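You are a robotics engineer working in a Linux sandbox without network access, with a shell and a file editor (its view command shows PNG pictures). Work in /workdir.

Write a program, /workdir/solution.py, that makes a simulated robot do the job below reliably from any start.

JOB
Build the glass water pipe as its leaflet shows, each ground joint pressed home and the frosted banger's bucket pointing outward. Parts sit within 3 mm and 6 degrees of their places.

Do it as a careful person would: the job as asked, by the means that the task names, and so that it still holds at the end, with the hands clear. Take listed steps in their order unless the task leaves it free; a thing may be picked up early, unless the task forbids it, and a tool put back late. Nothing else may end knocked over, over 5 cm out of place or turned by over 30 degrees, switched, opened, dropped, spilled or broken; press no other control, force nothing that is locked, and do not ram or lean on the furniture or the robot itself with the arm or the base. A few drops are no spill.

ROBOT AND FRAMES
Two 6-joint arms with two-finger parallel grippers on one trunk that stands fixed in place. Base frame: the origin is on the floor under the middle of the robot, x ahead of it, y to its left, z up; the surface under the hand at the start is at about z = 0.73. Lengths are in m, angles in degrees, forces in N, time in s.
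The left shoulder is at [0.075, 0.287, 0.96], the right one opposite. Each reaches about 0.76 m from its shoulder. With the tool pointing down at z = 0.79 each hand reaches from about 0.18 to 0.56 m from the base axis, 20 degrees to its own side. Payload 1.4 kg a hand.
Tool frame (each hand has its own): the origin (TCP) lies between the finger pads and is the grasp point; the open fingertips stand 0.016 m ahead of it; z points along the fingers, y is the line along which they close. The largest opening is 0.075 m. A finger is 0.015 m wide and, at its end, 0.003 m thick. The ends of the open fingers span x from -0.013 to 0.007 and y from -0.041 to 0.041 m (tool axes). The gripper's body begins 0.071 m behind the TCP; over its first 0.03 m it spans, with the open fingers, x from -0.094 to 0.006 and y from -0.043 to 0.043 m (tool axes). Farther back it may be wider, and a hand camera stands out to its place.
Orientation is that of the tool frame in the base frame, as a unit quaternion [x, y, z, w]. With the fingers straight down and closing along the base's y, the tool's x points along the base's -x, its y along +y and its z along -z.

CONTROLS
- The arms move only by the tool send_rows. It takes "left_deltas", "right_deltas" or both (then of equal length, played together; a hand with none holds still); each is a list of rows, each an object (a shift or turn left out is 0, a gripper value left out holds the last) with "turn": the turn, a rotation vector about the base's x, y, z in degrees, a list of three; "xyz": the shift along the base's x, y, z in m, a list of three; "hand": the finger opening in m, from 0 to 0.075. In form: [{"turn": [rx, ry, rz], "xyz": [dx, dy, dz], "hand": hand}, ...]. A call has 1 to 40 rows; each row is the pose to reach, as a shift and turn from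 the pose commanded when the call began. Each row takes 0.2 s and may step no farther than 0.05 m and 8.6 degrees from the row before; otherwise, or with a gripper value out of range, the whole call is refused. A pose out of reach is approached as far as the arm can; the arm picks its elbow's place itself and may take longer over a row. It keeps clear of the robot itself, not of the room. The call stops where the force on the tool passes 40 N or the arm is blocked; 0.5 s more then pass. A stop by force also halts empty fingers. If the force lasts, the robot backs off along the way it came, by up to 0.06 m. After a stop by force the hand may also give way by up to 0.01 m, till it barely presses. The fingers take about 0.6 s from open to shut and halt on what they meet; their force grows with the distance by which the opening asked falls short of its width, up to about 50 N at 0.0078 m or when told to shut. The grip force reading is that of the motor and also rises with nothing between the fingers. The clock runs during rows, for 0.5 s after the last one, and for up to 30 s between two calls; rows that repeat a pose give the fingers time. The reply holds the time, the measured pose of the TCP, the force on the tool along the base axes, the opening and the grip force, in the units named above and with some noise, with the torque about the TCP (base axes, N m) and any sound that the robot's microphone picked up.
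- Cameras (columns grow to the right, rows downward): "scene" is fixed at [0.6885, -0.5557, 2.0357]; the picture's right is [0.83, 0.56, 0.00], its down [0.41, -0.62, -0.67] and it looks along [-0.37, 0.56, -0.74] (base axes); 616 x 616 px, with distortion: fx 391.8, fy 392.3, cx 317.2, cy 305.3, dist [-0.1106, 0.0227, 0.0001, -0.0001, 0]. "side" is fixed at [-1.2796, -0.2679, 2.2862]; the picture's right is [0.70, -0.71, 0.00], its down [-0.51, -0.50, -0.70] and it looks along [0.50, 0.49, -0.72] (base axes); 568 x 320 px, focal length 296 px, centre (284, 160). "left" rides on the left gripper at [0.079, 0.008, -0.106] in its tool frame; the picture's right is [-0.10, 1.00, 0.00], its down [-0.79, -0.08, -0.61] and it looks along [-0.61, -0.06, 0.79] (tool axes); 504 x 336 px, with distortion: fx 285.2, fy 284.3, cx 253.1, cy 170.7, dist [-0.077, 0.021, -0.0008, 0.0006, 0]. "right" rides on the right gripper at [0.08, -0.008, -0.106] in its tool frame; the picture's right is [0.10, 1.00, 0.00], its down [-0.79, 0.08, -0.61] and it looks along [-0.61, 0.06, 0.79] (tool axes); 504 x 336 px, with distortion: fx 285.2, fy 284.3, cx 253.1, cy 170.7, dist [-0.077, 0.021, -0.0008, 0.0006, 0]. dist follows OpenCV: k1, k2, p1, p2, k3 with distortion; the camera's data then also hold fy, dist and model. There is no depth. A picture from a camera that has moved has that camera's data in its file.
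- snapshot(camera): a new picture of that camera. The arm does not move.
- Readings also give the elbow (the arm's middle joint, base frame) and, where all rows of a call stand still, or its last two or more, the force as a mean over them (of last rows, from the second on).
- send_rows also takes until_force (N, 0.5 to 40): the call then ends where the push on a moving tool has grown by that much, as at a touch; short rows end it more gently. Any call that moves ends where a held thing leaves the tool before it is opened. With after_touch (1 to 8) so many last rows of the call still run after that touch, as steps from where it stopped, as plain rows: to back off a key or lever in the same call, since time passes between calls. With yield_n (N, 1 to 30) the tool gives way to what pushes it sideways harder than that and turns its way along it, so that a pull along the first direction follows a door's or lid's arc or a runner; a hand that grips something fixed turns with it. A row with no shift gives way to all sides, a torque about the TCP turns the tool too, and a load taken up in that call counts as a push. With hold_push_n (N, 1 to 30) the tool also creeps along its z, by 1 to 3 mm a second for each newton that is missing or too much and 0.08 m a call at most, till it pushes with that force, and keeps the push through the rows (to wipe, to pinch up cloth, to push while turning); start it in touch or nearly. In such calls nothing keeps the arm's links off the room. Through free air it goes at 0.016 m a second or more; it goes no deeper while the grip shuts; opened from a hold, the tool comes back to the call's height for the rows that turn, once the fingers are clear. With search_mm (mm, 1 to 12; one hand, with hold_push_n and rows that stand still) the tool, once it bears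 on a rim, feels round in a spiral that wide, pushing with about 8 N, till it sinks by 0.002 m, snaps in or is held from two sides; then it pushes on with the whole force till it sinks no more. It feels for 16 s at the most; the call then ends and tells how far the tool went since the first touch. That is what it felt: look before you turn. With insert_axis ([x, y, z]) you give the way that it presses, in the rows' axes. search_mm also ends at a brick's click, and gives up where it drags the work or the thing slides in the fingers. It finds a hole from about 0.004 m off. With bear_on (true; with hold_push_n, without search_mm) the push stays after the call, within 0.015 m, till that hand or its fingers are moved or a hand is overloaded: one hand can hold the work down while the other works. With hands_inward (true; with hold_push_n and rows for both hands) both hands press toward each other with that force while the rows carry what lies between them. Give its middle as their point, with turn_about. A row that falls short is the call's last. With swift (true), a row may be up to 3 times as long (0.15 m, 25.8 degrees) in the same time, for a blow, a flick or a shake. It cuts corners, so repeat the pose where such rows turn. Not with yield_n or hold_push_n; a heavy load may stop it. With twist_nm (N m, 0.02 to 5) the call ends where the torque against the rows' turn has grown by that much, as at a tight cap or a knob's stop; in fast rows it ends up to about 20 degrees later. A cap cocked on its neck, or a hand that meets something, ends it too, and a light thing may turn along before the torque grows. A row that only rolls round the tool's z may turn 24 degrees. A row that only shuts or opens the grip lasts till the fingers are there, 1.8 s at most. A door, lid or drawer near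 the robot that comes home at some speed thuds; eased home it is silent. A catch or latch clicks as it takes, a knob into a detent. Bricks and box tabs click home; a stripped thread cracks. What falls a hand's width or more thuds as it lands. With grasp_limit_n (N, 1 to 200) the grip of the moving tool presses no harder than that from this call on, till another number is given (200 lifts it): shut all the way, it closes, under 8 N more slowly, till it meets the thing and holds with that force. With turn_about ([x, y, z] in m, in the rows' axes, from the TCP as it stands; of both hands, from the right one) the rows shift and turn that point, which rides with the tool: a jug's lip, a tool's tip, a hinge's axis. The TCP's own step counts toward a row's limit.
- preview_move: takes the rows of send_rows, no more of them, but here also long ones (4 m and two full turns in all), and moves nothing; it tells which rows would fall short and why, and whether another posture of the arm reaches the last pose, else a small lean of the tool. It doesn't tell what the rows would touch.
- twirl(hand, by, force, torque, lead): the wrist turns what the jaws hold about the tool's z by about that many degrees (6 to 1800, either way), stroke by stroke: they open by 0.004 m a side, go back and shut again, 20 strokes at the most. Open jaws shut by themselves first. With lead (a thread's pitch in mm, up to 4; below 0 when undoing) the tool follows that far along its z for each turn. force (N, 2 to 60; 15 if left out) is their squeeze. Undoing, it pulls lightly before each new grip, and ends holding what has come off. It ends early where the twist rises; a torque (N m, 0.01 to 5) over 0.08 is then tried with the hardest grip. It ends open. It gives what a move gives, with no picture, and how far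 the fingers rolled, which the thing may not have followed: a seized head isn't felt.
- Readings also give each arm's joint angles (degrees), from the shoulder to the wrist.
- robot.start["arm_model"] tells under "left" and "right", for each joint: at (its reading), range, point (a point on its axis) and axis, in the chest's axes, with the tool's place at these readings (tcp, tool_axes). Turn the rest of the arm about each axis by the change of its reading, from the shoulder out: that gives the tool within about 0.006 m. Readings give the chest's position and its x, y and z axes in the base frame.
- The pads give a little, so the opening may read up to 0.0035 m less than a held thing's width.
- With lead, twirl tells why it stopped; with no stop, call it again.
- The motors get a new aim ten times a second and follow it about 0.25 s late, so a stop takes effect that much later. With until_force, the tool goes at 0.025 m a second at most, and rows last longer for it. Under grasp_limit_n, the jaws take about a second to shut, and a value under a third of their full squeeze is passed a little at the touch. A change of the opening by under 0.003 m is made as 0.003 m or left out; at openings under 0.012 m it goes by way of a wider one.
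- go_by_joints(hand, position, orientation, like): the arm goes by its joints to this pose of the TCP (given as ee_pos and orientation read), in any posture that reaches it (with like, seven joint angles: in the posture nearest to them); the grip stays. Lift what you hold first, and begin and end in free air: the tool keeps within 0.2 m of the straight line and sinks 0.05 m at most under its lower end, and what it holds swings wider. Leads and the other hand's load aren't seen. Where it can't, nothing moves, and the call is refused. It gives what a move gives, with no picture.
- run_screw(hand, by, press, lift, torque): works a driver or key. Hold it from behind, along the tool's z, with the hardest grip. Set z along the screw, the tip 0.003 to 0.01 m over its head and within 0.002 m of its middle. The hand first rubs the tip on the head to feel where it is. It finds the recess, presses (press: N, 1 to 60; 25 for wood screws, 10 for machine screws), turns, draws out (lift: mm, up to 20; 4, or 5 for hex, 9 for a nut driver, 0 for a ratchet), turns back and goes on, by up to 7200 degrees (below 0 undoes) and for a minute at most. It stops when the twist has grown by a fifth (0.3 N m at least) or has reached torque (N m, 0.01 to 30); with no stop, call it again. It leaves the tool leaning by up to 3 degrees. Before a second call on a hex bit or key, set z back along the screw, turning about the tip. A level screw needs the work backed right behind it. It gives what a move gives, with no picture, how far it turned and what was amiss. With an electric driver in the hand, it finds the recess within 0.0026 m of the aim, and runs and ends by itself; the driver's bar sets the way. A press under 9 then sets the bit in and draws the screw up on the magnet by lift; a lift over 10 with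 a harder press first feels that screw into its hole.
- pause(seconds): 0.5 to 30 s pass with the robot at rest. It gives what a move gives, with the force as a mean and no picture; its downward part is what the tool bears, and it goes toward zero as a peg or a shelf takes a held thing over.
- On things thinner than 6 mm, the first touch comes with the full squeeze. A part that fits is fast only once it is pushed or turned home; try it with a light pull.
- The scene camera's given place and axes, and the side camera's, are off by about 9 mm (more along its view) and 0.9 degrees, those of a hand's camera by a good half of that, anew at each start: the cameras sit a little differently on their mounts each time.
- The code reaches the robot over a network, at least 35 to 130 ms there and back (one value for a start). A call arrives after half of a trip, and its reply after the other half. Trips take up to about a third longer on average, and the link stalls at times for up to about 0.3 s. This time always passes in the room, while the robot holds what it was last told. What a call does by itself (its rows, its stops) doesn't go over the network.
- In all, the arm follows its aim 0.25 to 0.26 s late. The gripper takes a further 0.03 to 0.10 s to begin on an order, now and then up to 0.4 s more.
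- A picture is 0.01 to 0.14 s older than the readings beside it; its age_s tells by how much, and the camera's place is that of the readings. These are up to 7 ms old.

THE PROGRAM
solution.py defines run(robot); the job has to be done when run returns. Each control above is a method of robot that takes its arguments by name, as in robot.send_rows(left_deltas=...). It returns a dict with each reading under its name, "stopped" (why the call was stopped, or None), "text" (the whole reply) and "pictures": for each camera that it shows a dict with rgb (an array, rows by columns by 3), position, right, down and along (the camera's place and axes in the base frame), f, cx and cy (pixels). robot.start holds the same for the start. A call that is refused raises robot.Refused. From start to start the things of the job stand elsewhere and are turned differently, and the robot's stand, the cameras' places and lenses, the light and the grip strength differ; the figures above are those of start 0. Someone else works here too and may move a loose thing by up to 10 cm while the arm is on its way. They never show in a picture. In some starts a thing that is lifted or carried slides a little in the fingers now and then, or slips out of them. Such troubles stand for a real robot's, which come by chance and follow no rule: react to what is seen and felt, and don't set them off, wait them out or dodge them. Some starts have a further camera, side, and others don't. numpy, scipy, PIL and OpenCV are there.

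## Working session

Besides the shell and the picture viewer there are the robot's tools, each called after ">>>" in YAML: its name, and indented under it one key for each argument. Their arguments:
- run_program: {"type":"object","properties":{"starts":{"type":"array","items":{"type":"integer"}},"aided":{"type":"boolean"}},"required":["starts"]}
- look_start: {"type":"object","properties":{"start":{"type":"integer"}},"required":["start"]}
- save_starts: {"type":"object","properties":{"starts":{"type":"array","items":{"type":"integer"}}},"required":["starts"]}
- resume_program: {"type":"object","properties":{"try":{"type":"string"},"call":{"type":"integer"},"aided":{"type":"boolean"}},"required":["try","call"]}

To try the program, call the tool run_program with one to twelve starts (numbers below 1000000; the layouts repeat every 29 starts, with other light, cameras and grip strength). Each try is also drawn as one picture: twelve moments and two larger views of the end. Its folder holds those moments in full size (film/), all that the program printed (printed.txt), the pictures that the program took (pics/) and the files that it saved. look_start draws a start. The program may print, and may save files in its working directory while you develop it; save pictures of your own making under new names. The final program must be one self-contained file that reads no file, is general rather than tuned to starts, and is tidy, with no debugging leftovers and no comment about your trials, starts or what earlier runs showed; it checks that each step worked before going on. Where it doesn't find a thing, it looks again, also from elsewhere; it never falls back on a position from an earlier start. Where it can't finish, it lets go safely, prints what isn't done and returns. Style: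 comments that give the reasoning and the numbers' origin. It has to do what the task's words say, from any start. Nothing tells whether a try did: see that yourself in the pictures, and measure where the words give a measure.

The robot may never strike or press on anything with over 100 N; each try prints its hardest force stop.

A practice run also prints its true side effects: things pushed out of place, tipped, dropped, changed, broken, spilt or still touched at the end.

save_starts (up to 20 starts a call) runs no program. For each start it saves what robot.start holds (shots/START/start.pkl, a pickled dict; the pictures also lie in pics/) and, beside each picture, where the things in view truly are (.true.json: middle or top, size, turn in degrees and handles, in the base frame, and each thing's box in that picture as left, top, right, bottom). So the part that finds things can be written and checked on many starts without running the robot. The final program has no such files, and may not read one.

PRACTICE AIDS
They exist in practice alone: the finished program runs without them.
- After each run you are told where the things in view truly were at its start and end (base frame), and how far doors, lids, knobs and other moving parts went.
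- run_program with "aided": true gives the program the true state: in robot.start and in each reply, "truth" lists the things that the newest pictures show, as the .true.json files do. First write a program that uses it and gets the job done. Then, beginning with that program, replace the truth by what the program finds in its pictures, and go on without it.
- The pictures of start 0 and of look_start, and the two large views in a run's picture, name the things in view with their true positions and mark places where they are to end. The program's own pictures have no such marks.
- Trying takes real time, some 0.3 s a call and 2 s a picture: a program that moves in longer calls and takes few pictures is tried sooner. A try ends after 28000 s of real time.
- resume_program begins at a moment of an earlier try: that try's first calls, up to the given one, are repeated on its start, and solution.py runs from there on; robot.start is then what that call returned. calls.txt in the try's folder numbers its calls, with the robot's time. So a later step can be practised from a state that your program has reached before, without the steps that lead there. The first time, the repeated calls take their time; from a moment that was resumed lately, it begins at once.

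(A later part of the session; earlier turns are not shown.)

```bash
cd /workdir; cat src/00_head.py src/10_math.py src/20_kin.py src/30_solids.py src/40_kit.py
```

```text
"""Builds the stacking glass water pipe."""
import cv2
import numpy as np
from scipy.spatial import ConvexHull
from scipy.spatial.transform import Rotation

# ----------------------------------------------------------------------------- rigid motions

UP = np.array([0.0, 0.0, 1.0])
MM = 1e-3
DEG = np.pi / 180


def unit(v):
    return v / (np.linalg.norm(v, axis=-1, keepdims=True) + 1e-12)


def skew(v):
    return np.array([[0, -v[2], v[1]], [v[2], 0, -v[0]], [-v[1], v[0], 0]])


def turn(rotvec):
    """Rotation matrix of a rotation vector in radians."""
    angle = np.linalg.norm(rotvec)
    k = skew(np.asarray(rotvec) / max(angle, 1e-12))
    return np.eye(3) + np.sin(angle) * k + (1 - np.cos(angle)) * k @ k


def rotvec_of(matrix):
    return Rotation.from_matrix(matrix).as_rotvec()


def frame(place=(0, 0, 0), axes=None):
    pose = np.eye(4)
    pose[:3, 3] = place
    if axes is not None:
        pose[:3, :3] = axes
    return pose


def upright(place, yaw=0.0):
    return frame(place, turn(UP * yaw))


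def shifted(pose, by):
    return frame(pose[:3, 3] + by, pose[:3, :3])


def inverse(pose):
    return frame(-pose[:3, :3].T @ pose[:3, 3], pose[:3, :3].T)


def carry(pose, points):
    return np.asarray(points) @ pose[:3, :3].T + pose[:3, 3]


def nudge(step):
    """The small motion with this shift and rotation vector."""
    return frame(step[:3], turn(step[3:]))


def adjoint(pose):
    """Maps a small motion in a frame's own axes to the same motion about the world's origin."""
    out = np.zeros((6, 6))
    out[:3, :3] = out[3:, 3:] = pose[:3, :3]
    out[:3, 3:] = skew(pose[:3, 3]) @ pose[:3, :3]
    return out


def blend(a, b, share):
    """The pose that lies this share of the straight way from a to b."""
    return frame(a[:3, 3] + share * (b - a)[:3, 3], turn(share * rotvec_of(b[:3, :3] @ a[:3, :3].T)) @ a[:3, :3])


def apart(a, b):
    """Distance and angle between two poses."""
    cosine = (np.trace(a[:3, :3].T @ b[:3, :3]) - 1) / 2
    return np.linalg.norm((a - b)[:3, 3]), np.arccos(np.clip(cosine, -1, 1))


def swing(a, b):
    """The shortest rotation that takes direction a to direction b."""
    axis = np.cross(a, b)
    if np.linalg.norm(axis) < 1e-9:
        axis = np.cross(a, [0.36, 0.48, 0.8]) * 1e-9
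    return turn(unit(axis * 1e6) * np.arctan2(np.linalg.norm(axis), a @ b))


def heading(v):
    return np.arctan2(v[1], v[0])


def wrapped(angle):
    return (angle + np.pi) % (2 * np.pi) - np.pi


def tool_axes(yaw, pitch):
    """Fingers closing level, pointing along this heading, pitched this far forward of straight down."""
    return turn(UP * yaw) @ turn([0, np.pi - pitch, 0])


# ----------------------------------------------------------------------------- the arms

# Joint ranges and link lengths are those of robot.start["arm_model"], turned back to zero angles.
JOINT_LOW = np.array([-148, -88, 2, -88, 2, -118]) * DEG
JOINT_HIGH = np.array([173, 118, 175, 88, 178, 118]) * DEG
ELBOW_STRAIGHT = np.arctan2(0.06, 0.245)
UPPER_ARM, FOREARM, WRIST_LINK, TOOL_LENGTH, TOOL_OFFSET = 0.264, np.hypot(0.06, 0.245), 0.074, 0.1663, 0.044
SHOULDER_Z = 0.96


def forward(side, q):
    """Tool pose, and a point on each joint's axis with its direction. side is 1 (left) or -1 (right)."""
    points = np.array([[0.06, 0.3 * side, 0], [0.08, 0.3 * side, 0], [0.08, 0.3 * side, 0.264],
                       [0.02, 0.3 * side, 0.509], [0.02, 0.3 * side, 0.583], [0.02, 0.2647 * side, 0.583]])
    axes = np.array([[0, 0, -side], [0, 1, 0], [0, 1, 0], [0, 1, 0], [-side, 0, 0], [0, 1, 0]], float)
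    moved = frame((0, 0, SHOULDER_Z))
    for j in range(6):
        points[j], axes[j] = carry(moved, points[j]), moved[:3, :3] @ axes[j]
        about = turn(axes[j] * q[j])
        moved = frame(points[j] - about @ points[j], about) @ moved
    tool = frame((0.064, 0.1337 * side, 0.583), [[1, 0, 0], [0, 0, -side], [0, side, 0]])
    return moved @ tool, points, axes


def joints_for(side, pose):
    """Joint angles, elbow up, for a tool pose; out of reach the elbow comes out overstretched."""
    x, z = pose[:3, 0], pose[:3, 2]
    wrist = pose[:3, 3] - TOOL_OFFSET * x - TOOL_LENGTH * z - (0.06, 0.3 * side, SHOULDER_Z)
    yaw = heading(wrist)
    out, across = np.array([np.cos(yaw), np.sin(yaw), 0]), np.array([-np.sin(yaw), np.cos(yaw), 0])
    lean = np.arctan2(z @ out, z[2]) % (2 * np.pi)
    reach, rise = wrist @ out - WRIST_LINK * np.sin(lean) - 0.02, wrist[2] - WRIST_LINK * np.cos(lean)
    cosine = (reach ** 2 + rise ** 2 - UPPER_ARM ** 2 - FOREARM ** 2) / (2 * UPPER_ARM * FOREARM)
    bend = np.arccos(max(cosine, -1)) if cosine <= 1 else 1 - cosine
    q2 = np.arctan2(reach, rise) - np.arctan2(FOREARM * np.sin(bend), UPPER_ARM + FOREARM * np.cos(bend))
    q3 = bend + ELBOW_STRAIGHT
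    hinge = np.cos(lean) * out - np.sin(lean) * UP
    roll = np.arctan2(x @ skew(z) @ hinge, hinge @ x)
    return np.array([-side * yaw, q2, q3, lean - q2 - q3, np.arccos(np.clip(-side * z @ across, -1, 1)), -side * roll])


def reach_margin(side, pose):
    """How far, as an angle, the nearest joint is from its stop. The elbow counts half from straight,
    where a few degrees give next to no further reach."""
    q = joints_for(side, pose)
    return min((q - JOINT_LOW).min(), (JOINT_HIGH - q).min(), (q[2] - ELBOW_STRAIGHT) / 2 - 5 * DEG)


def gravity_torques(tool, points, axes):
    """Rough torque of the arm's own weight on each joint; only its course over the postures matters."""
    middles = [(points[1] + points[2]) / 2, (points[2] + points[3]) / 2, points[4], points[5],
               carry(tool, (-0.04, 0, -0.1))]
    masses = np.array([1.3, 1.0, 0.45, 0.4, 0.7])
    moments = [masses[max(j - 1, 0):] @ (middles[max(j - 1, 0):] - points[j]) for j in range(6)]
    return 9.81 * (np.cross(moments, -UP) * axes).sum(1)


# ----------------------------------------------------------------------------- solids
# Each solid can give its outline as seen from a place, the distance along rays to it and the
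# clearance of points from it. All three work in the solid's own frame.

class Lathe:
    """Solid of revolution about z, from (height, radius) pairs in mm."""

    def __init__(self, look, profile, pose=None):
        self.look, self.pose = look, frame() if pose is None else pose
        self.z, self.r = (np.array(profile, float) * MM).T
        sloped = np.flatnonzero(np.diff(self.z) > 1e-6)
        self.z0, self.z1, self.r0 = self.z[sloped], self.z[sloped + 1], self.r[sloped]
        self.slope = (self.r[sloped + 1] - self.r0) / (self.z1 - self.z0)
        self.middle = UP * (self.z[0] + self.z[-1]) / 2
        self.radius = np.hypot(self.z - self.middle[2], self.r).max()

    def outline(self, eye, spacing):
        """Points that may lie on the outline, with the outline's direction and an outward direction."""
        cosine = (self.r0 + self.slope * (eye[2] - self.z0)) / max(np.hypot(*eye[:2]), 1e-9)
        rows = []
        for z0, z1, r0, slope, c in zip(self.z0, self.z1, self.r0, self.slope, cosine):
            count = int(round(np.hypot(1, slope) * (z1 - z0) / spacing))
            for sign in (-1, 1) if abs(c) < 1 and count else ():
                dz = (np.arange(count) + 0.5) / count * (z1 - z0)
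                rows.append(np.broadcast_arrays(z0 + dz, r0 + slope * dz, heading(eye) + sign * np.arccos(c), slope, 0))
        for z, r in zip(self.z, self.r):
            count = max(int(2 * np.pi * r / spacing), 6)
            rows.append(np.broadcast_arrays(z, r, (np.arange(count) + 0.5) * 2 * np.pi / count, 0, 1))
        z, r, angle, slope, is_rim = np.concatenate(rows, 1)
        c, s = np.cos(angle), np.sin(angle)
        along = np.where(is_rim[:, None] > 0, np.c_[-s, c, 0 * c], np.c_[slope * c, slope * s, 1 + 0 * c])
        points = np.c_[r * c, r * s, z]
        # A rim seen edge on has no outside of its own, so outward also means away from the middle.
        return points, along, np.c_[c, s, is_rim * np.sign(z - self.middle[2]) * 0.02]

    def hit(self, eye, rays):
        dz = np.where(abs(rays[:, 2:]) < 1e-9, 1e-9, rays[:, 2:])
        ta, tb = (self.z0 - eye[2]) / dz, (self.z1 - eye[2]) / dz
        enter, leave = np.minimum(ta, tb), np.maximum(ta, tb)
        r_eye, r_rate = self.r0 + self.slope * (eye[2] - self.z0), self.slope * dz
        a = (rays[:, :2] ** 2).sum(1)[:, None] - r_rate ** 2
        b = (rays[:, :2] @ eye[:2])[:, None] - r_eye * r_rate
        c = eye[:2] @ eye[:2] - r_eye ** 2
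        square = b * b - a * c
        wall = (-b - np.sqrt(np.maximum(square, 0))) / np.where(abs(a) < 1e-12, 1e-12, a)
        t = np.where((a * enter + 2 * b) * enter + c < 0, enter,
                     np.where((square > 0) & (wall > enter) & (wall < leave), wall, np.inf))
        return np.where(t > 0, t, np.inf).min(1)

    def clearance(self, points):
        z = points[:, 2:]
        nearest = np.clip(z, self.z0, self.z1)
        beside = np.hypot(points[:, :1], points[:, 1:2]) - self.r0 - self.slope * (nearest - self.z0)
        return np.where(z == nearest, beside, np.hypot(np.maximum(beside, 0), z - nearest)).min(1)


class Block:
    """Convex hull of corner points in mm."""

    def __init__(self, look, corners, pose=None):
        self.look, self.pose = look, frame() if pose is None else pose
        self.corners = np.array(corners, float) * MM
        hull = ConvexHull(self.corners)
        self.planes = np.unique(hull.equations.round(7), axis=0)
        self.middle = (self.corners.min(0) + self.corners.max(0)) / 2
        self.radius = np.linalg.norm(self.corners - self.middle, axis=1).max()
        edges = [(np.delete(hull.simplices[f], k), hull.equations[[f, g]]) for f in range(hull.nsimplex)
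                 for k, g in enumerate(hull.neighbors[f]) if f < g]
        self.ends = self.corners[np.array([edge[0] for edge in edges])]
        self.faces = np.array([edge[1] for edge in edges])

    def outline(self, eye, spacing):
        facing = self.faces @ np.append(eye, 1) > 0
        edges = np.flatnonzero(facing[:, 0] != facing[:, 1])
        along = self.ends[edges, 1] - self.ends[edges, 0]
        counts = np.ceil(np.linalg.norm(along, axis=1) / spacing).astype(int)
        which = np.repeat(np.arange(len(edges)), counts)
        share = (np.arange(len(which)) - (np.cumsum(counts) - counts)[which] + 0.5) / counts[which]
        points = self.ends[edges[which], 0] + share[:, None] * along[which]
        return points, unit(along[which]), self.faces[edges[which], :, :3].sum(1)

    def hit(self, eye, rays):
        rate = rays @ self.planes[:, :3].T
        t = -(self.planes @ np.append(eye, 1)) / np.where(abs(rate) < 1e-12, 1e-12, rate)
        enter, leave = np.where(rate < 0, t, -np.inf).max(1), np.where(rate >= 0, t, np.inf).min(1)
        return np.where((enter < leave) & (enter > 0), enter, np.inf)

    def clearance(self, points):
        return (points @ self.planes[:, :3].T + self.planes[:, 3]).max(1)


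def box(look, xs, ys, zs):
    return Block(look, [(x, y, z) for x in xs for y in ys for z in zs])


def rod(look, start, end, radius):
    start, end = np.array(start, float), np.array(end, float)
    length = np.linalg.norm(end - start)
    return Lathe(look, [(0, radius), (length, radius)], frame(start * MM, swing(UP, (end - start) / length)))


def first_hit(solids, pose, eye, rays):
    """Distance along each unit ray from eye to these solids, which stand at pose."""
    nearest = np.full(len(rays), np.inf)
    for solid in solids:
        back = inverse(pose @ solid.pose)
        origin, local = carry(back, eye), rays @ back[:3, :3].T
        toward = solid.middle - origin
        near = np.flatnonzero(toward @ toward - np.maximum(local @ toward, 0) ** 2 < solid.radius ** 2)
        if len(near):
            nearest[near] = np.minimum(nearest[near], solid.hit(origin, local[near]))
    return nearest


def clearance_from(solids, pose, points, enough=0.06):
    """Distance of each point from these solids, not counted beyond enough."""
    nearest = np.full(len(points), enough)
    for solid in solids:
        place = pose @ solid.pose
        near = np.flatnonzero(((points - carry(place, solid.middle)) ** 2).sum(1) < (solid.radius + enough) ** 2)
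        if len(near):
            nearest[near] = np.minimum(nearest[near], solid.clearance(carry(inverse(place), points[near])))
    return nearest


# ----------------------------------------------------------------------------- the kit

TABLE_Z = 0.73
(BACKGROUND, ROBOT, BAMBOO, PLATE, CLEAR, RED, BLUE, GREEN, TEAL, PURPLE, AMBER, YELLOW, PINK, BLACK, IVORY,
 LEAFLET) = range(16)
RACK_TOP = 29 * MM
RACK = [box(BAMBOO, (-90, 90), (-100, 100), (4, 29))]
BASE = [Block(PLATE, [(sx * (23 + 25 * np.cos(a)), sy * (85 + 25 * np.sin(a)), z) for sx in (-1, 1) for sy in (-1, 1)
                      for a in np.linspace(0, np.pi / 2, 7) for z in (0, 10.7)]),
        Lathe(CLEAR, [(11, 34), (44, 34), (54, 26), (58, 18.5), (85, 18.5)]),
        Lathe(CLEAR, [(11, 13.3), (78, 13.3)], frame((0, 0.08, 0))),
        Lathe(CLEAR, [(11, 13.3), (78, 13.3)], frame((0, -0.08, 0))),
        rod(CLEAR, (0, 33, 26), (0, 67, 26), 6), rod(CLEAR, (0, -33, 26), (0, -67, 26), 6)]
CHAMBER = [(0, 13.1), (21, 14.1), (21, 19.5), (29, 24), (52, 24), (55, 18.5), (81, 18.5)]
DIFFUSER = [(0, 12.8), (3.5, 12.8), (3.5, 4), (30, 4), (30, 6), (47, 6)]
SHAPES = {
    "long downstem": [Lathe(RED, [(0, 6.1), (35, 6.1), (35, 8.1), (56, 9.1), (56, 11.7), (81, 11.7)])],
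    "small ash catcher": [Lathe(CLEAR, [(0, 6.2), (21, 7.1), (21, 19), (55, 19), (55, 12.5), (79, 12.5)])],
    "short downstem": [Lathe(BLUE, [(0, 6.1), (19, 6.1), (19, 8.1), (40, 9.1), (40, 11.7), (65, 11.7)])],
    "round bowl": [Lathe(YELLOW, [(0, 6.2), (21, 7.1), (21, 11.3), (31, 16), (49, 16)])],
    "bowl lid": [Lathe(BLACK, [(0, 10), (8, 10), (8, 16), (12, 16), (12, 6.7), (27, 6.7)])],
    "first diffuser": [Lathe(AMBER, DIFFUSER)],
    "second diffuser": [Lathe(AMBER, DIFFUSER)],
    "blue chamber": [Lathe(BLUE, CHAMBER)],
    "green chamber": [Lathe(GREEN, CHAMBER)],
    "straight mouthpiece": [Lathe(TEAL, [(0, 13.1), (21, 14.1), (21, 18.8), (42, 15.8), (84, 15), (93, 20), (99, 20)])],
    "reclaim catcher": [Lathe(PURPLE, [(0, 8.1), (21, 9.1), (21, 15), (43, 15), (43, 11), (67, 11)])],
    "frosted banger": [Lathe(CLEAR, [(0, 6.2), (21, 7.1), (21, 9.7), (24, 9.7), (24, 4.5), (34, 4.5)]),
                       rod(CLEAR, (0, 0, 34), (0, -3, 40.5), 4.5), rod(CLEAR, (0, -3, 40.5), (0, -10, 43.5), 4.5),
                       rod(CLEAR, (0, -10, 43.5), (0, -32, 43.5), 4.5),
                       Lathe(CLEAR, [(23, 15), (55, 15)], frame((0, -0.046, 0)))],
    "banger liner": [Lathe(IVORY, [(0, 10.8), (25, 10.8), (25, 15), (37, 15)])],
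    "bubble cap": [Lathe(PINK, [(0, 7), (8, 7), (8, 13.5), (17, 13.5), (22, 10.5), (26, 6), (40, 6)])],
}
# rack (1 left, -1 right), row, column, height of the foot
SLOTS = {"long downstem": (1, 1, -1, 4), "small ash catcher": (1, 1, 0, 8), "green chamber": (1, 1, 1, 8),
         "short downstem": (1, 0, -1, 4), "round bowl": (1, 0, 0, 8), "first diffuser": (1, -1, -1, 4),
         "bowl lid": (1, -1, 0, 21), "reclaim catcher": (-1, 1, 1, 8), "straight mouthpiece": (-1, 1, 0, 8),
         "blue chamber": (-1, 1, -1, 8), "frosted banger": (-1, 0, 1, 8), "banger liner": (-1, -1, 1, 4),
         "bubble cap": (-1, -1, 0, 21), "second diffuser": (-1, -1, -1, 4)}


def slot_pose(name):
    _, row, column, foot = SLOTS[name]
    return frame((0.062 * row, 0.068 * column, foot * MM))
```

```bash
cd /workdir; cat src/50_world.py src/60_motion.py
```

```text
# ----------------------------------------------------------------------------- the gripper

# Camera in the tool's frame as the robot reports it: shift and rotation vector.
MOUNT = {1: (0.0794, 0.0077, -0.107, -0.4967, -0.5474, 1.6014), -1: (0.0797, -0.0077, -0.106, -0.5333, -0.484, 1.4153)}
# Edges of the left gripper's fingers that its camera sees against the background, triangulated
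# from pictures at several openings: finger (sign of y), outward direction, corners in mm with y
# counted from that finger's face. The right gripper is the mirror image.
FINGER_EDGES = [
    (-1, (0, -1, 0), [(8.2, -1.7, 9.7), (8.2, -5.2, -10.5), (8.3, -6.1, -15.9), (8.5, -17.2, -42.9),
                      (8.4, -23.1, -56.4), (8.2, -23.2, -63.2)]),
    (1, (0, 1, 0), [(8.0, 2.2, 9.9), (8.1, 5.2, -7.8), (7.7, 6.8, -14.8), (6.6, 22.0, -48.5), (6.6, 23.0, -53.1),
                    (6.2, 23.4, -66.1)]),
    (-1, (0, 1, 0), [(5.5, -0.3, 14.9), (-6.4, -0.1, 13.9)]),
    (1, (0, -1, 0), [(6.7, 0.1, 14.1), (-6.1, 0.2, 15.2)]),
    (-1, (0, 1, 0), [(-8.9, -0.1, 9.8), (-17.4, -0.1, 0.2), (-30.1, -0.9, -13.9), (-46.8, -2.0, -32.3),
                     (-53.2, -2.4, -39.9)]),
    (1, (0, -1, 0), [(-9.4, 0.1, 9.9), (-17.4, 0.0, 0.1), (-29.5, 0.8, -13.3), (-43.3, 1.8, -28.3)]),
    (1, (0, 0, 1), [(8.3, -29.4, -65.9), (8.2, -13.3, -65.8)])]
# Cross-sections of a finger in mm: place along z, x of its far edge, thickness.
FINGER_SECTIONS = [(14.5, -6.5, 1.4), (-14, -30, 6), (-52, -63, 22.5), (-71, -90, 23.3)]
FINGER = [[(x, y, z) for z, far, thick in pair for x, y in ((8, 0), (8, thick), (far, 0), (far, thick * 0.8))]
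          for pair in zip(FINGER_SECTIONS, FINGER_SECTIONS[1:])]
FINGERS = {sign: [Block(ROBOT, np.array(piece) * (1, sign, 1)) for piece in FINGER] for sign in (-1, 1)}
HAND_BODY = [box(ROBOT, (-94, 7), (-43, 43), (-92, -71)), rod(ROBOT, (-44, 0, -92), (-44, 0, -200), 33)]


def hand_solids(side, opening):
    """The gripper as solids, each group with its place in the tool's frame."""
    return [(FINGERS[sign], frame((0, sign * opening / 2, 0))) for sign in (-1, 1)] + [(HAND_BODY, frame())]


def hand_spheres(side, opening):
    """The gripper with its camera as small spheres in the tool's frame: middles, radii, and which are fingertips."""
    z, far, thick = np.array(FINGER_SECTIONS[::-1]).T
    spheres = []
    for at in np.r_[15.5:-20:-5, -26:-72:-9]:
        edge = np.interp(at, z, far) - 2
        for x in np.linspace(8, edge, 2 + int((8 - edge) / 11)):
            for y in (0, np.interp(at, z, thick) + 0.5):
                spheres += [(x, sign * (opening / 2 / MM + y), at, 0, 1) for sign in (-1, 1)]
    spheres += [(x, y, -82, 11, 0) for x in np.linspace(-84, -3, 6) for y in np.linspace(-36, 36, 5)]
    spheres += [(-44, 0, at, 36, 0) for at in (-115, -140, -166)]
    spheres += [(x, 0, -122, 7, 0) for x in (0, 20, 40, 60)] + [(85, 8 * side, -114, 20, 0)]
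    spheres = np.array(spheres)
    return spheres[:, :3] * MM, spheres[:, 3] * MM, spheres[:, 4] > 0


# ----------------------------------------------------------------------------- what is where

class Body:
    """A rigid thing. Its pose is kept relative to what bears it: a rack, the part below or a hand."""

    def __init__(self, name, solids, first):
        self.name, self.solids, self.states = name, solids, slice(first, first + 6)
        self.parent, self.local = None, None

    @property
    def known(self):
        return self.local is not None and (self.parent is None or self.parent.known)

    @property
    def pose(self):
        return self.local if self.parent is None else self.parent.pose @ self.local

    def sensitivity(self, size):
        """How the body moves in the world with each of the estimated states."""
        out = np.zeros((6, size)) if self.parent is None else self.parent.sensitivity(size)
        out[:, self.states] = adjoint(self.pose)
        return out

    def save(self):
        return self.local

    def restore(self, saved, step):
        self.local = None if saved is None else saved @ nudge(step)


class Arm:
    """An arm's readings and the errors in them: the camera's seat (6), then per joint a zero
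    error (6), the give under the arm's weight (6) and the play that it happens to sit in (6)."""
    known = True
    PLAY = np.array([0.2, 0.08, 0.08, 0.15, 0.25, 0.25]) * DEG
    GIVE = np.array([0, 0.05, 0.0, 0.7, 0.7, 0]) * DEG
    SPREAD = np.r_[[5 * MM] * 3, [0.45 * DEG] * 3, [1.3 * DEG] * 6, np.array([0, 0.05, 0.08, 0.5, 0.5, 0]) * DEG, PLAY]

    def __init__(self, name, side, first):
        self.name, self.side, self.states = name, side, slice(first, first + 24)
        self.errors = np.r_[np.zeros(12), self.GIVE, np.zeros(6)]
        self.q = self.q_seen = self.read = self.reported_mount = self.opening = None

    def set_read(self, pose):
        self.read, self.q = pose, joints_for(self.side, pose)
        self.torques = gravity_torques(*forward(self.side, self.q))
        self.restore(self.errors, 0)

    def save(self):
        return self.errors

    def restore(self, saved, step):
        self.errors = saved + step
        self.mount = nudge(np.array(MOUNT[self.side])) @ nudge(self.errors[:6])
        self.pose, self.points, self.axes = forward(self.side, self.q + self.slack(self.torques))

    def slack(self, torques):
        return self.errors[6:12] + self.errors[12:18] * torques + self.errors[18:]

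    def reading_at(self, pose):
        """What the arm reads when its tool truly is at pose."""
        q = joints_for(self.side, pose)
        return forward(self.side, q - self.slack(gravity_torques(*forward(self.side, q))))[0]

    def sensitivity(self, size):
        out = np.zeros((6, size))
        joints = np.c_[np.cross(self.points, self.axes), self.axes].T
        out[:, self.states][:, 6:] = np.c_[joints, joints * self.torques, joints]
        return out

    @property
    def camera(self):
        return self.pose @ self.mount

    def camera_sensitivity(self, size):
        out = self.sensitivity(size)
        out[:, self.states][:, :6] = adjoint(self.camera)
        return out

    def finger_outline(self):
        rows = []
        for sign, outward, corners in FINGER_EDGES:
            corners = np.array(corners) * MM + (0, sign * self.opening / 2, 0)
            for a, b in zip(corners, corners[1:]):
                count = int(np.clip(np.linalg.norm(b - a) / (2.5 * MM), 2, 8))
                rows += [np.r_[a + (k + 0.5) / count * (b - a), unit(b - a), outward] for k in range(count)]
        rows = np.array(rows) * np.tile((1, self.side, 1), 3)
        return rows[:, :3], rows[:, 3:6], rows[:, 6:]


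class World:
    """All poses and the arms' errors in one Kalman filter that is fed with outlines in pictures."""

    def __init__(self):
        self.arms = {1: Arm("left", 1, 0), -1: Arm("right", -1, 24)}
        shapes = dict(SHAPES, **{"base": BASE, "left rack": RACK, "right rack": RACK})
        self.bodies = {name: Body(name, solids, 48 + 6 * k) for k, (name, solids) in enumerate(shapes.items())}
        self.base, self.racks = self.bodies["base"], {1: self.bodies["left rack"], -1: self.bodies["right rack"]}
        self.size = 48 + 6 * len(self.bodies)
        self.covariance = np.diag(np.r_[Arm.SPREAD, Arm.SPREAD, np.zeros(self.size - 48)] ** 2)
        self.nodes = list(self.arms.values()) + list(self.bodies.values())

    def known_bodies(self):
        return [body for body in self.bodies.values() if body.known]

    def put(self, body, parent, local, spread):
        """Start afresh with this body at local, known to spread (m and rad in its own axes)."""
        body.parent, body.local = parent, local
        self.covariance[body.states] = 0
        self.covariance[:, body.states] = 0
        self.loosen(body, spread)

    def loosen(self, body, spread):
        spread = np.asarray(spread, float)
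        spread = np.diag(spread) if spread.ndim == 1 else spread
        self.covariance[body.states, body.states] += spread @ spread.T

    def age(self, arm):
        """A joint that has moved by a degree or so has forgotten where in its play it sat."""
        moved = np.inf if arm.q_seen is None else abs(arm.q - arm.q_seen)
        keep, arm.q_seen = 0.97 * np.exp(-moved / (1.5 * DEG)) * np.ones(6), arm.q
        play = np.arange(arm.states.stop - 6, arm.states.stop)
        self.covariance[play] *= keep[:, None]
        self.covariance[:, play] *= keep
        self.covariance[play, play] += (1 - keep ** 2) * Arm.PLAY ** 2
        arm.restore(arm.errors * np.r_[np.ones(18), keep], 0)

    def screens(self):
        """Everything that can hide an outline, as (owner, solids, pose)."""
        out = [(body, body.solids, body.pose) for body in self.known_bodies()]
        for arm in self.arms.values():
            out += [(arm, solids, arm.pose @ place) for solids, place in hand_solids(arm.side, arm.opening)]
        return out

    def outline(self, view, body, screens, spacing=4):
        """The visible outline of a body, a point each spacing pixels: world points, pixels, normals, looks."""
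        camera, pose = view.arm.camera, body.pose
        eye, found = camera[:3, 3], []
        for solid in body.solids:
            place = pose @ solid.pose
            ahead = carry(inverse(camera) @ place, solid.middle)
            if ahead[2] + solid.radius < 0.02 or np.hypot(*ahead[:2]) - 1.6 * solid.radius > 1.2 * ahead[2]:
                continue
            step = spacing * max(np.linalg.norm(ahead), 0.08) / view.focal * (1.5 if isinstance(solid, Block) else 1)
            points, along, outward = solid.outline(carry(inverse(place), eye), step)
            found.append(np.c_[carry(place, points), along @ place[:3, :3].T, outward @ place[:3, :3].T,
                               np.full(len(points), solid.look)])
        found = np.concatenate(found + [np.zeros((0, 10))])
        pixels, normals, keep = view.normals(camera, found[:, :3], found[:, 3:6], found[:, 6:9])
        found, pixels, normals = found[keep], pixels[keep], normals[keep]
        if len(found):
            keep = np.isinf(first_hit(body.solids, pose, eye, view.rays(camera, pixels + 0.4 * normals)))
            found, pixels, normals = found[keep], pixels[keep], normals[keep]
        if len(found):
            distance = np.tile(np.linalg.norm(found[:, :3] - eye, axis=1), 2)
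            rays = view.rays(camera, np.r_[pixels + 2.5 * normals, pixels - 1.5 * normals])
            hidden = np.zeros(len(rays), bool)
            for owner, solids, place in screens:
                if owner is not body:
                    hidden |= first_hit(solids, place, eye, rays) < distance - 0.7 * MM
            keep = ~hidden.reshape(2, -1).any(0)
            found, pixels, normals = found[keep], pixels[keep], normals[keep]
        return found[:, :3], pixels, normals, found[:, 9].astype(int)

    def measure(self, view, body, screens, reach):
        """Pixel misfits of a body's outline (for an arm: its own fingers'), and how the states change them."""
        arm = view.arm
        if body is arm:
            points, along, outward = arm.finger_outline()
            pixels, normals, keep = view.normals(arm.mount, points, along, outward)
            points, pixels, normals = carry(arm.pose, points[keep]), pixels[keep], normals[keep]
            looks = np.full(len(points), ROBOT)
        else:
            points, pixels, normals, looks = self.outline(view, body, screens)
        if len(points) < 4:
            return None
        misfit, seen = view.edges(pixels, normals, looks, reach)
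        pull = view.gradients(arm.camera, points, normals)
        slopes = np.c_[pull, np.cross(points, pull)][seen]
        return misfit[seen], slopes, body.sensitivity(self.size) - arm.camera_sensitivity(self.size), len(points)

    def fit(self, sightings, reaches=(12, 6, 3), commit=True):
        """Update from (view, bodies) pairs, searching for each outline within ever fewer pixels."""
        saved = [node.save() for node in self.nodes]
        values, vectors = np.linalg.eigh(self.covariance)
        root = (vectors * np.sqrt(np.maximum(values, 0)))[:, values > 1e-14]
        step, information, quality = np.zeros(root.shape[1]), np.eye(root.shape[1]), {}
        for reach in reaches:
            screens, terms = self.screens(), {}
            for view, bodies in sightings:
                for body in bodies:
                    term = self.measure(view, body, screens, reach)
                    if term is not None:
                        terms[view, body] = (term[0], term[1], term[2] @ root, term[3])
            start, scale = step, max(0.6, reach / 5)
            for _ in range(4):
                information, pull = np.eye(len(step)), -step
                for key, (misfit, slopes, chain, count) in terms.items():
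                    left = misfit - slopes @ (chain @ (step - start))
                    # Neighbouring points share their errors: an outline counts as some 25 points at most.
                    weight = 1 / (1 + (left / scale) ** 2) ** 1.5 / (scale ** 2 * (1 + len(left) / 25))
                    information = information + chain.T @ (slopes.T @ (weight[:, None] * slopes)) @ chain
                    pull = pull + chain.T @ (slopes.T @ (weight * left))
                    quality[key] = ((abs(left) < 1.5).sum(), count)
                step = step + np.linalg.solve(information, pull)
            change = root @ step
            for node, before in zip(self.nodes, saved):
                node.restore(before, change[node.states])
        if commit:
            self.covariance = root @ np.linalg.solve(information, root.T)
        return quality, step @ step


class Lens:
    """One picture of a hand's camera, with the way between points and pixels."""

    def __init__(self, arm, picture):
        self.arm, self.rgb = arm, picture["rgb"]
        self.focal, self.centre = picture["f"], np.array([picture["cx"], picture["cy"]])
        self.scale = np.array([picture["f"], picture.get("fy", picture["f"])])
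        self.dist = np.array(picture.get("dist", np.zeros(5)), float)
        self.extent = np.array(self.rgb.shape[1::-1])

    def distort(self, flat):
        k1, k2, p1, p2, k3 = self.dist
        x, y = flat[..., 0], flat[..., 1]
        rr = np.minimum(x * x + y * y, 2.5)
        grow = 1 + rr * (k1 + rr * (k2 + rr * k3))
        return np.stack([x * grow + 2 * p1 * x * y + p2 * (rr + 2 * x * x),
                         y * grow + p1 * (rr + 2 * y * y) + 2 * p2 * x * y], -1)

    def project(self, camera, points):
        local = carry(inverse(camera), points)
        return self.distort(local[..., :2] / np.maximum(local[..., 2:], 1e-3)) * self.scale + self.centre

    def rays(self, camera, pixels):
        flat = bent = (pixels - self.centre) / self.scale
        for _ in range(4):
            flat = flat + bent - self.distort(flat)
        return unit(np.c_[flat, np.ones(len(flat))] @ camera[:3, :3].T)

    def inside(self, pixels, border=3):
        return ((pixels > border) & (pixels < self.extent - 1 - border)).all(-1)

    def normals(self, camera, points, along, outward):
        """Pixels of outline points, their outward normals in the picture, and which are in view."""
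        pixels = self.project(camera, points)
        normals = unit((self.project(camera, points + 1e-4 * along) - pixels)[:, ::-1] * (1e3, -1e3))
        normals *= np.where(((self.project(camera, points + 1e-4 * outward) - pixels) * normals).sum(1) < 0, -1, 1)[:, None]
        return pixels, normals, self.inside(pixels) & ((points - camera[:3, 3]) @ camera[:3, 2] > 0.02)

    def gradients(self, camera, points, normals):
        """Pixels that each point's picture moves along its normal for each metre that it moves."""
        moved = self.project(camera, points[:, None] + 1e-5 * np.eye(3)) - self.project(camera, points)[:, None]
        return (moved * normals[:, None]).sum(2) / 1e-5


def sample(image, pixels):
    pixels = np.asarray(pixels, np.float32)
    return cv2.remap(image, pixels[..., 0], pixels[..., 1], cv2.INTER_LINEAR, borderMode=cv2.BORDER_REPLICATE)


# ----------------------------------------------------------------------------- moving and looking

class Hands:
    """The robot's controls in terms of true tool poses."""

    def __init__(self, robot, world):
        self.robot, self.world, self.aim = robot, world, {}
        self.note(robot.start)
        for arm in world.arms.values():
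            self.aim[arm] = arm.read
            arm.reported_mount = inverse(arm.read) @ self.reported_camera(robot.start["pictures"][arm.name])

    @staticmethod
    def reported_camera(picture):
        axes = Rotation.from_matrix(np.c_[picture["right"], picture["down"], picture["along"]]).as_matrix()
        return frame(picture["position"], axes)

    def note(self, reply):
        self.reply = reply
        for arm in self.world.arms.values():
            arm.set_read(frame(reply[arm.name + "_ee_pos"],
                               Rotation.from_quat(reply[arm.name + "_orientation"]).as_matrix()))
            arm.opening = reply[arm.name + "_opening"]
        return reply

    def force(self, arm):
        return np.array(self.reply[arm.name + "_contact_force"])

    def picture(self, arm):
        picture = self.robot.snapshot(camera=arm.name)["pictures"][arm.name]
        arm.set_read(self.reported_camera(picture) @ inverse(arm.reported_mount))
        self.world.age(arm)
        return View(arm, picture)

    def play(self, aims, openings=None, **options):
        """Send each arm through its list of commanded poses, a row each."""
        openings = openings or {}
        for first in range(0, max(map(len, aims.values())), 40):
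            count = min(40, max(map(len, aims.values())) - first)
            rows, last = {}, {}
            for arm, poses in aims.items():
                poses = [poses[min(first + k, len(poses) - 1)] for k in range(count)]
                start, last[arm] = self.aim[arm], poses[-1]
                extra = {"hand": float(openings[arm])} if arm in openings else {}
                rows[arm.name + "_deltas"] = [
                    dict(extra, xyz=(pose - start)[:3, 3].tolist(),
                         turn=(rotvec_of(pose[:3, :3] @ start[:3, :3].T) / DEG).tolist()) for pose in poses]
            reply = self.note(self.robot.send_rows(**rows, **options))
            for arm in aims:
                self.aim[arm] = arm.read if reply["stopped"] else last[arm]
            if reply["stopped"]:
                break
        return reply

    def steps(self, arm, poses, stride=0.045, swivel=8 * DEG):
        """Rows along straight lines through these true poses."""
        rows, at = [], self.aim[arm]
        for pose in poses:
            goal = arm.reading_at(pose)
            distance, angle = apart(at, goal)
            count = int(max(1, np.ceil(distance / stride), np.ceil(angle / swivel)))
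            rows += [blend(at, goal, (k + 1) / count) for k in range(count)]
            at = goal
        return rows

    def move(self, arm, *poses, opening=None, stride=0.045, **options):
        rows = self.steps(arm, poses, stride)
        return self.play({arm: rows + rows[-1:]}, None if opening is None else {arm: opening}, **options)

    def settle(self, arm, pose, within=0.8 * MM, tries=3):
        """Friction leaves the tool short of its command: add what is missing until it is there."""
        for _ in range(tries):
            goal, aim = arm.reading_at(pose), self.aim[arm]
            miss, twist = (goal - arm.read)[:3, 3], rotvec_of(goal[:3, :3] @ arm.read[:3, :3].T)
            if np.linalg.norm(miss * (1, 1, 0.5)) < within and np.linalg.norm(twist) < 1.2 * DEG:
                break
            goal = frame(aim[:3, 3] + miss, turn(0.7 * twist) @ aim[:3, :3])
            count = int(max(1, np.ceil(np.linalg.norm(miss) / 0.02), np.ceil(np.linalg.norm(twist) / (6 * DEG))))
            self.play({arm: [blend(aim, goal, (k + 1) / count) for k in range(count)]})

    def grip(self, arm, opening, **options):
        return self.play({arm: [self.aim[arm]] * 2}, {arm: opening}, **options)
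```

```bash
cd /workdir; cat e8.py devtruth.py devsetup.py devrec.py classic.py devload.py
```

```text
SEATS={"first diffuser":("base",(0,0,57),28),"reclaim catcher":("base",(0,-80,55),21),"long downstem":("base",(0,80,20),56),
 "frosted banger":("reclaim catcher",(0,0,46),21),"blue chamber":("base",(0,0,64),21),"small ash catcher":("long downstem",(0,0,60),21),
 "banger liner":("frosted banger",(0,-46,30),25),"second diffuser":("blue chamber",(0,0,53),28),"short downstem":("small ash catcher",(0,0,39),40),
 "bubble cap":("banger liner",(0,0,29),8),"green chamber":("blue chamber",(0,0,60),21),"round bowl":("short downstem",(0,0,44),21),
 "straight mouthpiece":("green chamber",(0,0,60),21),"bowl lid":("round bowl",(0,0,41),8)}
GRIP={"long downstem":(77,11.7),"small ash catcher":(75,12.5),"short downstem":(61,11.7),"round bowl":(46,16),"bowl lid":(31,6.7),"first diffuser":(49,6),"second diffuser":(49,6),"blue chamber":(75,18.5),"green chamber":(75,18.5),"straight mouthpiece":(66,15.5),"reclaim catcher":(63,11),"frosted banger":(46,15),"banger liner":(44,15),"bubble cap":(43,6)}
STIFF=np.array([80,80,80,10,10,10.])
import functools
SPH=functools.lru_cache(None)(hand_spheres)
def clear(w,side,pose,op,ignore):
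    p,r,tip=SPH(side,round(op,3));P=carry(pose,p);d=P[:,2]-TABLE_Z+np.where(tip,.012,0)
    for b in w.known_bodies():
        if b not in ignore: d=np.minimum(d,clearance_from(b.solids,b.pose,P)+np.where(tip&(p[:,2]>-.015),.012 if 'rack' in b.name or b.name==w.under else 0,0))
    return (d-r).min()
def seat(w,n):
    p,o,d=SEATS[n];P=w.bodies[p].pose;return frame(carry(P,np.array(o)*MM),w.base.pose[:3,:3])
def plan(w,n):
    b=w.bodies[n];s=SLOTS[n][0];c=np.array([0,-.046 if 'frosted' in n else 0,GRIP[n][0]*MM]);op=2*GRIP[n][1]*MM+.02
    goal=seat(w,n);best=(-9,);w.under=SEATS[n][0]
    for pitch in range(5,61,5):
        def scores(P,lift):
            out=[];p=carry(P,c)
            for yaw in np.arange(-100,101,10)*DEG+heading(P[:3,0]):
                G=frame(p,tool_axes(yaw,pitch*DEG));m=min(reach_margin(s,G),reach_margin(s,shifted(G,(0,0,lift))))/DEG
                out.append((-1 if m<3 else min(m/10,1,clear(w,s,G,op,[b])/.012)-.002*abs(yaw-heading(p-(.06,.3*s,0)))/DEG,yaw))
            return np.array(out)
        A,B=scores(b.pose,.06),scores(goal,SEATS[n][2]*MM+.025)
        if 'frosted' in n: i=j=np.minimum(A[:,0],B[:,0]).argmax()
        else: i,j=A[:,0].argmax(),B[:,0].argmax()
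        sc=min(A[i,0],B[j,0])-abs(pitch-12)*.01
        if sc>best[0]: best=(sc,pitch*DEG,A[i,1],B[j,1])
    print('=====',n,'plan',np.round(best[0],2),np.round(np.array(best[1:])/DEG));return best[1:]+(c,op)
def tell(H,b,msg=''):
    t=truth_of(b,H.robot.last_truth);base=truth_of(H.world.base,H.robot.last_truth)
    if t: print('   truth',msg,t['centre'],'tilt',t['tilt'],'yaw',t['yaw'],t['foot_top_z'],'true-est',np.round(truth_misfit(b,t,b.pose)*1e3,1),'est tilt %.1f'%(np.arccos(b.pose[2,2])/DEG),base and (base['centre'][:2],base['yaw'],base['tilt']))
    else: print('   truth',msg,'unseen')
    return t
def look(H,a,v=None,reaches=(14,8,4,3),more=()):
    w=H.world;v=v or H.picture(a);fix=[w.base,*w.racks.values()]
    for b in fix:
        t=truth_of(b,H.robot.last_truth)
        if t: m=abs(truth_misfit(b,t,b.pose)[[0,1,4]]).max();w.loosen(b,np.array([1,1,0,0,0,15])*(m if m>1.3*MM else .05*MM))
    truth_update(w,fix,H.robot.last_truth,1.5*MM)
    w.fit([(v,fix)],reaches)
    if more:
        truth_update(w,more,H.robot.last_truth,.7*MM);w.fit([(v,list(more))],(5,3))
    return v
def push(H,a,aim0,point,F,rows=4,F0=0,still=3):
    q=joints_for(a.side,aim0);_,pts,ax=forward(a.side,a.q);tau=np.cross(ax,point-pts)@(-UP)
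    give=1/STIFF+np.array([0,0,0,.7,.7,0])*DEG
    fs=list(np.linspace(F0,F,rows+1)[1:])+[F]*still
    return H.play({a:[forward(a.side,q+tau*f*give)[0] for f in fs]})
def main(robot):
    w,H=setup(robot);fails=0
    for n in SEATS:
        robot.tag=n;s=SLOTS[n][0];a=w.arms[s];b=w.bodies[n]
        pitch,y1,y2,c,op=plan(w,n)
        G=lambda:frame(carry(b.pose,c),tool_axes(y1,pitch))
        H.move(a,shifted(G(),(0,0,.11)),opening=op);H.move(a,shifted(G(),(0,0,.045)),stride=.02);look(H,a);H.settle(a,shifted(G(),(0,0,.04)))
        H.move(a,G(),stride=.012);look(H,a);H.settle(a,G())
        r=H.grip(a,0,grasp_limit_n=45);look(H,a);print('  grip',a.opening,r[a.name+'_finger_force'],brief(r),np.round((inverse(a.pose)@b.pose@frame(c))[:3,3]*1e3,1))
        loc=inverse(a.pose)@b.pose;w.put(b,a,loc,[1*MM]*3+[1.5*DEG]*2+[2*DEG if 'frosted' in n else 0])
        r=H.move(a,shifted(a.pose,(0,0,.05)),stride=.012);look(H,a,more=[b]);tell(H,b,'lifted')
        depth=SEATS[n][2]*MM
        def T(h,off=(0,0,0)):
            g=seat(w,n);ax=g[:3,:3] if 'frosted' in n else turn(UP*(y2-y1))@w.racks[s].pose[:3,:3]
            return frame(g[:3,3]+(0,0,h)+off,ax)@inverse(b.local)
        top=T(depth+.025);mid=shifted(a.pose,(0,0,max(top[2,3],.90)-a.pose[2,3]))
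        if reach_margin(s,mid)<3*DEG: mid=shifted(mid,(-.06,0,0))
        H.move(a,mid);H.move(a,shifted(top,(0,0,mid[2,3]-top[2,3])));H.move(a,top,stride=.02);look(H,a,more=[b]);H.settle(a,T(depth+.012));look(H,a,more=[b])
        def rep(r,msg): print('  ',msg,'t=%.1f'%r['clock'],brief(r)[:150],'F',np.round(r.get(a.name+'_mean force',H.force(a)),1),'left',np.round((b.pose-seat(w,n))[:3,3]*1e3,1),'tilt %.1f'%(np.arccos(b.pose[2,2])/DEG));return r.get(a.name+'_mean force',H.force(a))[2]
        def down(h):
            goal=shifted(H.aim[a],(0,0,h-(b.pose-seat(w,n))[2,3]));k=int(max(2,apart(goal,H.aim[a])[0]/.004))
            return rep(H.play({a:[blend(H.aim[a],goal,min(1,(i+1)/k)) for i in range(k+3)]}),'down to %.0f'%(h*1e3))
        ok=False
        for off in [(0,0),(1.5,0),(-1.5,0),(0,1.5),(0,-1.5)]:
            off=np.r_[off,0]*MM
            H.move(a,T(depth+.004,off),stride=.01);H.settle(a,T(depth+.004,off),.5*MM);look(H,a,more=[b]);tell(H,b,'at rim');rep(H.reply,'before')
            if down(depth-.006)<3.5 and (b.pose-seat(w,n))[2,3]<depth-.002: ok=True;break
            look(H,a);tell(H,b,'on rim')
        if not ok:
            print('FAILED');return
        if depth>.03: down(.015)
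        down(.003);down(-.002);look(H,a);tell(H,b,'touch')
        aim0=a.read;point=b.pose[:3,3];F0=0
        aim0=H.aim[a]
        for F in (4,8,12,16,20,25) if depth>.01 and 'diff' not in n and 'liner' not in n else (4,8,12):
            r=push(H,a,aim0,point,F,2,F0);F0=F;rep(r,'push %d'%F)
            if r['stopped']: break
            if F in(12,25): look(H,a,reaches=(3,)) if 0 else H.picture(a);tell(H,b,'pushed')
        rep(push(H,a,aim0,point,0,4,F0),'eased')
        r=H.grip(a,op);rep(r,'opened');p,o,d=SEATS[n]
        w.put(b,w.bodies[p],inverse(w.bodies[p].pose)@seat(w,n),[.3*MM,.3*MM,2*MM,0,0,3*DEG if 'frosted' in n else 0])
        H.move(a,shifted(a.pose,(0,0,.035 if 'mouth' not in n else .055)),stride=.012);look(H,a);t=tell(H,b,'released');truth_update(w,[b],robot.last_truth)
        if t is None or t['tilt']>8: print('FAILED');return
        H.move(a,shifted(a.pose,(-.03,.02*s,.03)));H.move(a,frame((.33,.27*s,max(1.0,a.pose[2,3])),tool_axes(0,.5)))
# ---- truth as a measurement (development only)
def hull_points(b):
    if not hasattr(b,'_pts'):
        out=[]
        for s in b.solids:
            if isinstance(s,Block): out.append(carry(s.pose,s.corners))
            else:
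                a=np.arange(48)*np.pi/24;out.append(carry(s.pose,np.concatenate([np.c_[r*np.cos(a),r*np.sin(a),z+0*a] for z,r in zip(s.z,s.r)])))
        b._pts=np.concatenate(out)
    return b._pts
TRUE_NAME={'base':'pipe base','left rack':'first bamboo rack','right rack':'second bamboo rack','first diffuser':'honeycomb diffuser','second diffuser':'honeycomb diffuser'}
def truth_of(b,truth):
    ts=[t for t in truth or [] if t['name']==TRUE_NAME.get(b.name,b.name)]
    if ts and 'diffuser' in b.name:
        t=min(ts,key=lambda t:np.linalg.norm(t['centre']-b.pose[:3,3]));return t if np.linalg.norm(t['centre']-b.pose[:3,3])<.07 else None
    return ts[0] if ts else None
def box_of(b,pose,t):
    R=turn(UP*t['yaw']*DEG);P=carry(pose,hull_points(b))@R;lo,hi=P.min(0),P.max(0)
    return np.r_[(R@(lo+hi)/2)[:2],lo[2],hi[2]]
def truth_misfit(b,t,pose):
    m=np.r_[t['centre'][:2],t['foot_top_z']]-box_of(b,pose,t)
    if b.name in('base','left rack','right rack','frosted banger'): m=np.r_[m,wrapped((t['yaw']+90)*DEG-heading(pose[:3,0]))*.06]
    return m
def truth_update(w,bodies,truth,sigma=.45*MM,gate=None):
    for b in bodies:
        t=truth_of(b,truth) if b.known else None
        if t is None: continue
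        pose=b.pose;m=truth_misfit(b,t,pose)
        J=np.array([(truth_misfit(b,t,pose@nudge(-e))-truth_misfit(b,t,pose@nudge(e)))/(2*e.max()) for e in np.diag([1e-3]*3+[.02]*3)]).T
        Hm=J@np.linalg.inv(adjoint(pose))@b.sensitivity(w.size)
        S=Hm@w.covariance@Hm.T+np.eye(len(m))*sigma**2;K=w.covariance@Hm.T@np.linalg.inv(S);d=K@m
        w.covariance=w.covariance-K@S@K.T
        for n in w.nodes: n.restore(n.save(),d[n.states])
View=ClassicView
def setup(robot):
    w=World();H=Hands(robot,w);robot.world=w;robot.hands=H
    def put(b,n,z=TABLE_Z):
        t=robot.truth[n];w.put(b,None,upright((*t['centre'][:2],z),(t['yaw']+90)*DEG),[.4*MM,.4*MM,0,0,0,.3*DEG])
    for s,a in w.arms.items():
        H.move(a,frame((.36,.2*s,1.0),tool_axes(-.3*s,.05)))
    vs={s:H.picture(a) for s,a in w.arms.items()}
    put(w.base,'pipe base');put(w.racks[1],'first bamboo rack');put(w.racks[-1],'second bamboo rack')
    for n in SLOTS: w.put(w.bodies[n],w.racks[SLOTS[n][0]],slot_pose(n),[0]*6)
    for s,a in w.arms.items():
        w.fit([(vs[s],[a])],(40,30,20,10,5,3));look(H,a,vs[s],(40,30,20,10,5,3))
    return w,H
def run(robot):
    robot=Spy(robot)
    try: main(robot)
    finally: robot.save()
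# ---- development recorder (not part of the final program)
import pickle,time,zlib
REC=[]
def snapshot_state(world):
    return dict(arms={s:dict(errors=a.errors.copy(),read=a.read.copy(),opening=a.opening) for s,a in world.arms.items()},
        bodies={n:(None if b.parent is None else b.parent.name,None if b.local is None else b.local.copy()) for n,b in world.bodies.items()})
class Spy:
    def __init__(s,robot): s._r=robot;s.start=robot.start;s.Refused=robot.Refused;s.truth={};s.see(robot.start);s.n=0;s.world=None;s.hands=None;s.tag='';s.clock=0
    def see(s,r):
        if r.get('truth') is not None: s.last_truth=r['truth']
        for t in r.get('truth') or []:
            n=t['name']
            s.truth[n]=t
    def __getattr__(s,name):
        f=getattr(s._r,name)
        def g(**k):
            before=None if s.world is None else snapshot_state(s.world)
            r=f(**k);s.see(r);s.n+=1;s.clock=r.get('clock',s.clock)
            e=dict(n=s.n,call=name,args=k,tag=s.tag,before=before,r={a:b for a,b in r.items() if a not in('pictures',)})
            if r.get('pictures'): e['pics']={c:{a:(b if a!='rgb' else cv2.imencode('.png',b)[1].tobytes()) for a,b in p.items()} for c,p in r['pictures'].items()}
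            if s.hands is not None: e['aim']={a.name:p.copy() for a,p in s.hands.aim.items()}
            REC.append(e);return r
        return g
    def save(s):
        st={a:b for a,b in s.start.items() if a!='pictures'}
        pics={c:{a:(b if a!='rgb' else cv2.imencode('.png',b)[1].tobytes()) for a,b in p.items()} for c,p in s.start.get('pictures',{}).items() if c in('left','right')}
        pickle.dump(dict(start=st,pics=pics,rec=REC,end=None if s.world is None else snapshot_state(s.world)),open('rec.pkl','wb'))
def brief(r):
    keys=('stops so','clock','left_','right_','chest','head','left ','right ')
    return ' | '.join(l for l in r['text'].split('\n') if not l.startswith(keys))
class ClassicView(Lens):
    """bootstrap edge finder: bamboo by hue, plate and fingers by darkness, the rest by colour step"""
    def __init__(s,arm,picture):
        super().__init__(arm,picture)
        f=s.f=cv2.GaussianBlur(s.rgb.astype('f'),(0,0),.6);s.lum=f.mean(2);s.white=np.percentile(s.lum,80)
        grey=f[(s.lum>np.percentile(s.lum,65))];w=np.median(grey/grey.mean(1,keepdims=True),0);w=np.clip(w,.85,1.15);g=(f/w).astype('f')
        s.Y=np.clip((g[...,0]-g[...,2])/(g.sum(2)+30)*5,0,1.1);s.Yl=g[...,0]-g[...,2]
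    def edges(s,u,n,looks,L):
        t=np.arange(-L-3,L+3.01,.5);uv=u[:,None]+n[:,None]*t[:,None];N=len(u)
        lum=sample(s.lum,uv);dark=-np.clip(lum/s.white,.36,.7)*3
        isb=(looks==BAMBOO)[:,None];F=np.where(isb,sample(s.Y,uv),dark);Fl=np.where(isb,sample(s.Yl,uv),-lum)
        D=F[:,:-10]-F[:,10:];gr=np.maximum(Fl[:,:-1]-Fl[:,1:],0)
        other=~np.isin(looks,(BAMBOO,PLATE,ROBOT))
        if other.any():
            c=sample(s.f,uv);g=np.linalg.norm(c[:,2:]-c[:,:-2],axis=2)/s.white;g=np.c_[g,g[:,-1]]
            gr[other]=g[other]**2;D[other]=np.minimum(g[other,4:-5]*12,3)
        j=(D*(1-.3*abs(t[5:-5])/L)).argmax(1);ok=D[np.arange(N),j]>.4
        idx=j[:,None]+np.arange(10);w=np.take_along_axis(gr,idx,1)**2
        w[other]*=np.exp(-(np.arange(10)-4.)**2/4)
        d=(w*(t[idx]+.25)).sum(1)/(w.sum(1)+1e-9)+np.where(other,.25,0)
        return d,ok&s.inside(u+n*d[:,None],1)
import pickle,sys,glob,os,subprocess
_src=''.join(open(f).read() for f in sorted(glob.glob('/workdir/src/[0-9]*.py')))
exec(compile(_src,'lib','exec'));exec(open('/workdir/classic.py').read())
from mont import mont
def load(run):
    p=glob.glob('/workdir/runs/%03d_*/rec.pkl'%run)[0] if isinstance(run,int) else run
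    return pickle.load(open(p,'rb'))
def pic(e):
    c,p=next(iter(e['pics'].items()));p=dict(p);p['rgb']=cv2.imdecode(np.frombuffer(p['rgb'],np.uint8),1);return c,p
def restore(w,st):
    for s,a in w.arms.items():
        d=st['arms'][s];a.errors=d['errors'].copy();a.opening=d['opening'];a.set_read(d['read'])
    nodes={n.name:n for n in w.nodes}
    for n,(p,l) in st['bodies'].items():
        if n in w.bodies: w.bodies[n].parent=None if p is None else nodes[p];w.bodies[n].local=l
def overlay(w,v,bodies=None,S=3,crop=None,spacing=3,flip=True):
    im=cv2.resize(v.rgb[...,::-1],None,fx=S,fy=S,interpolation=cv2.INTER_CUBIC);sc=w.screens()
    im=np.clip(im.astype('f')*200/np.percentile(im,90),0,255).astype('u1')
    for b in bodies or w.known_bodies():
        P,u,n,l=w.outline(v,b,sc,spacing)
        for x in (u+.5)*S-.5: cv2.circle(im,(int(x[0]*16),int(x[1]*16)),10,(0,255,255),-1,cv2.LINE_AA,4)
    if crop is not None:
        c,r=crop;c=np.clip((np.array(c)*S).astype(int),r*S,np.array(im.shape[1::-1])-r*S);im=im[c[1]-r*S:c[1]+r*S,c[0]-r*S:c[0]+r*S]
    return np.ascontiguousarray(im[::-1,::-1]) if flip else im
def replay(R,e,w,fit=True):
    restore(w,e['before']);c,p=pic(e);a=w.arms[1 if c=='left' else -1];v=ClassicView(a,p)
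    if fit:
        w.covariance[:]=0;w.covariance[a.states,a.states]=np.diag(np.r_[np.zeros(18),Arm.PLAY*2]**2)
        w.fit([(v,[w.base,*w.racks.values()])],(14,8,4,3))
    return v
```

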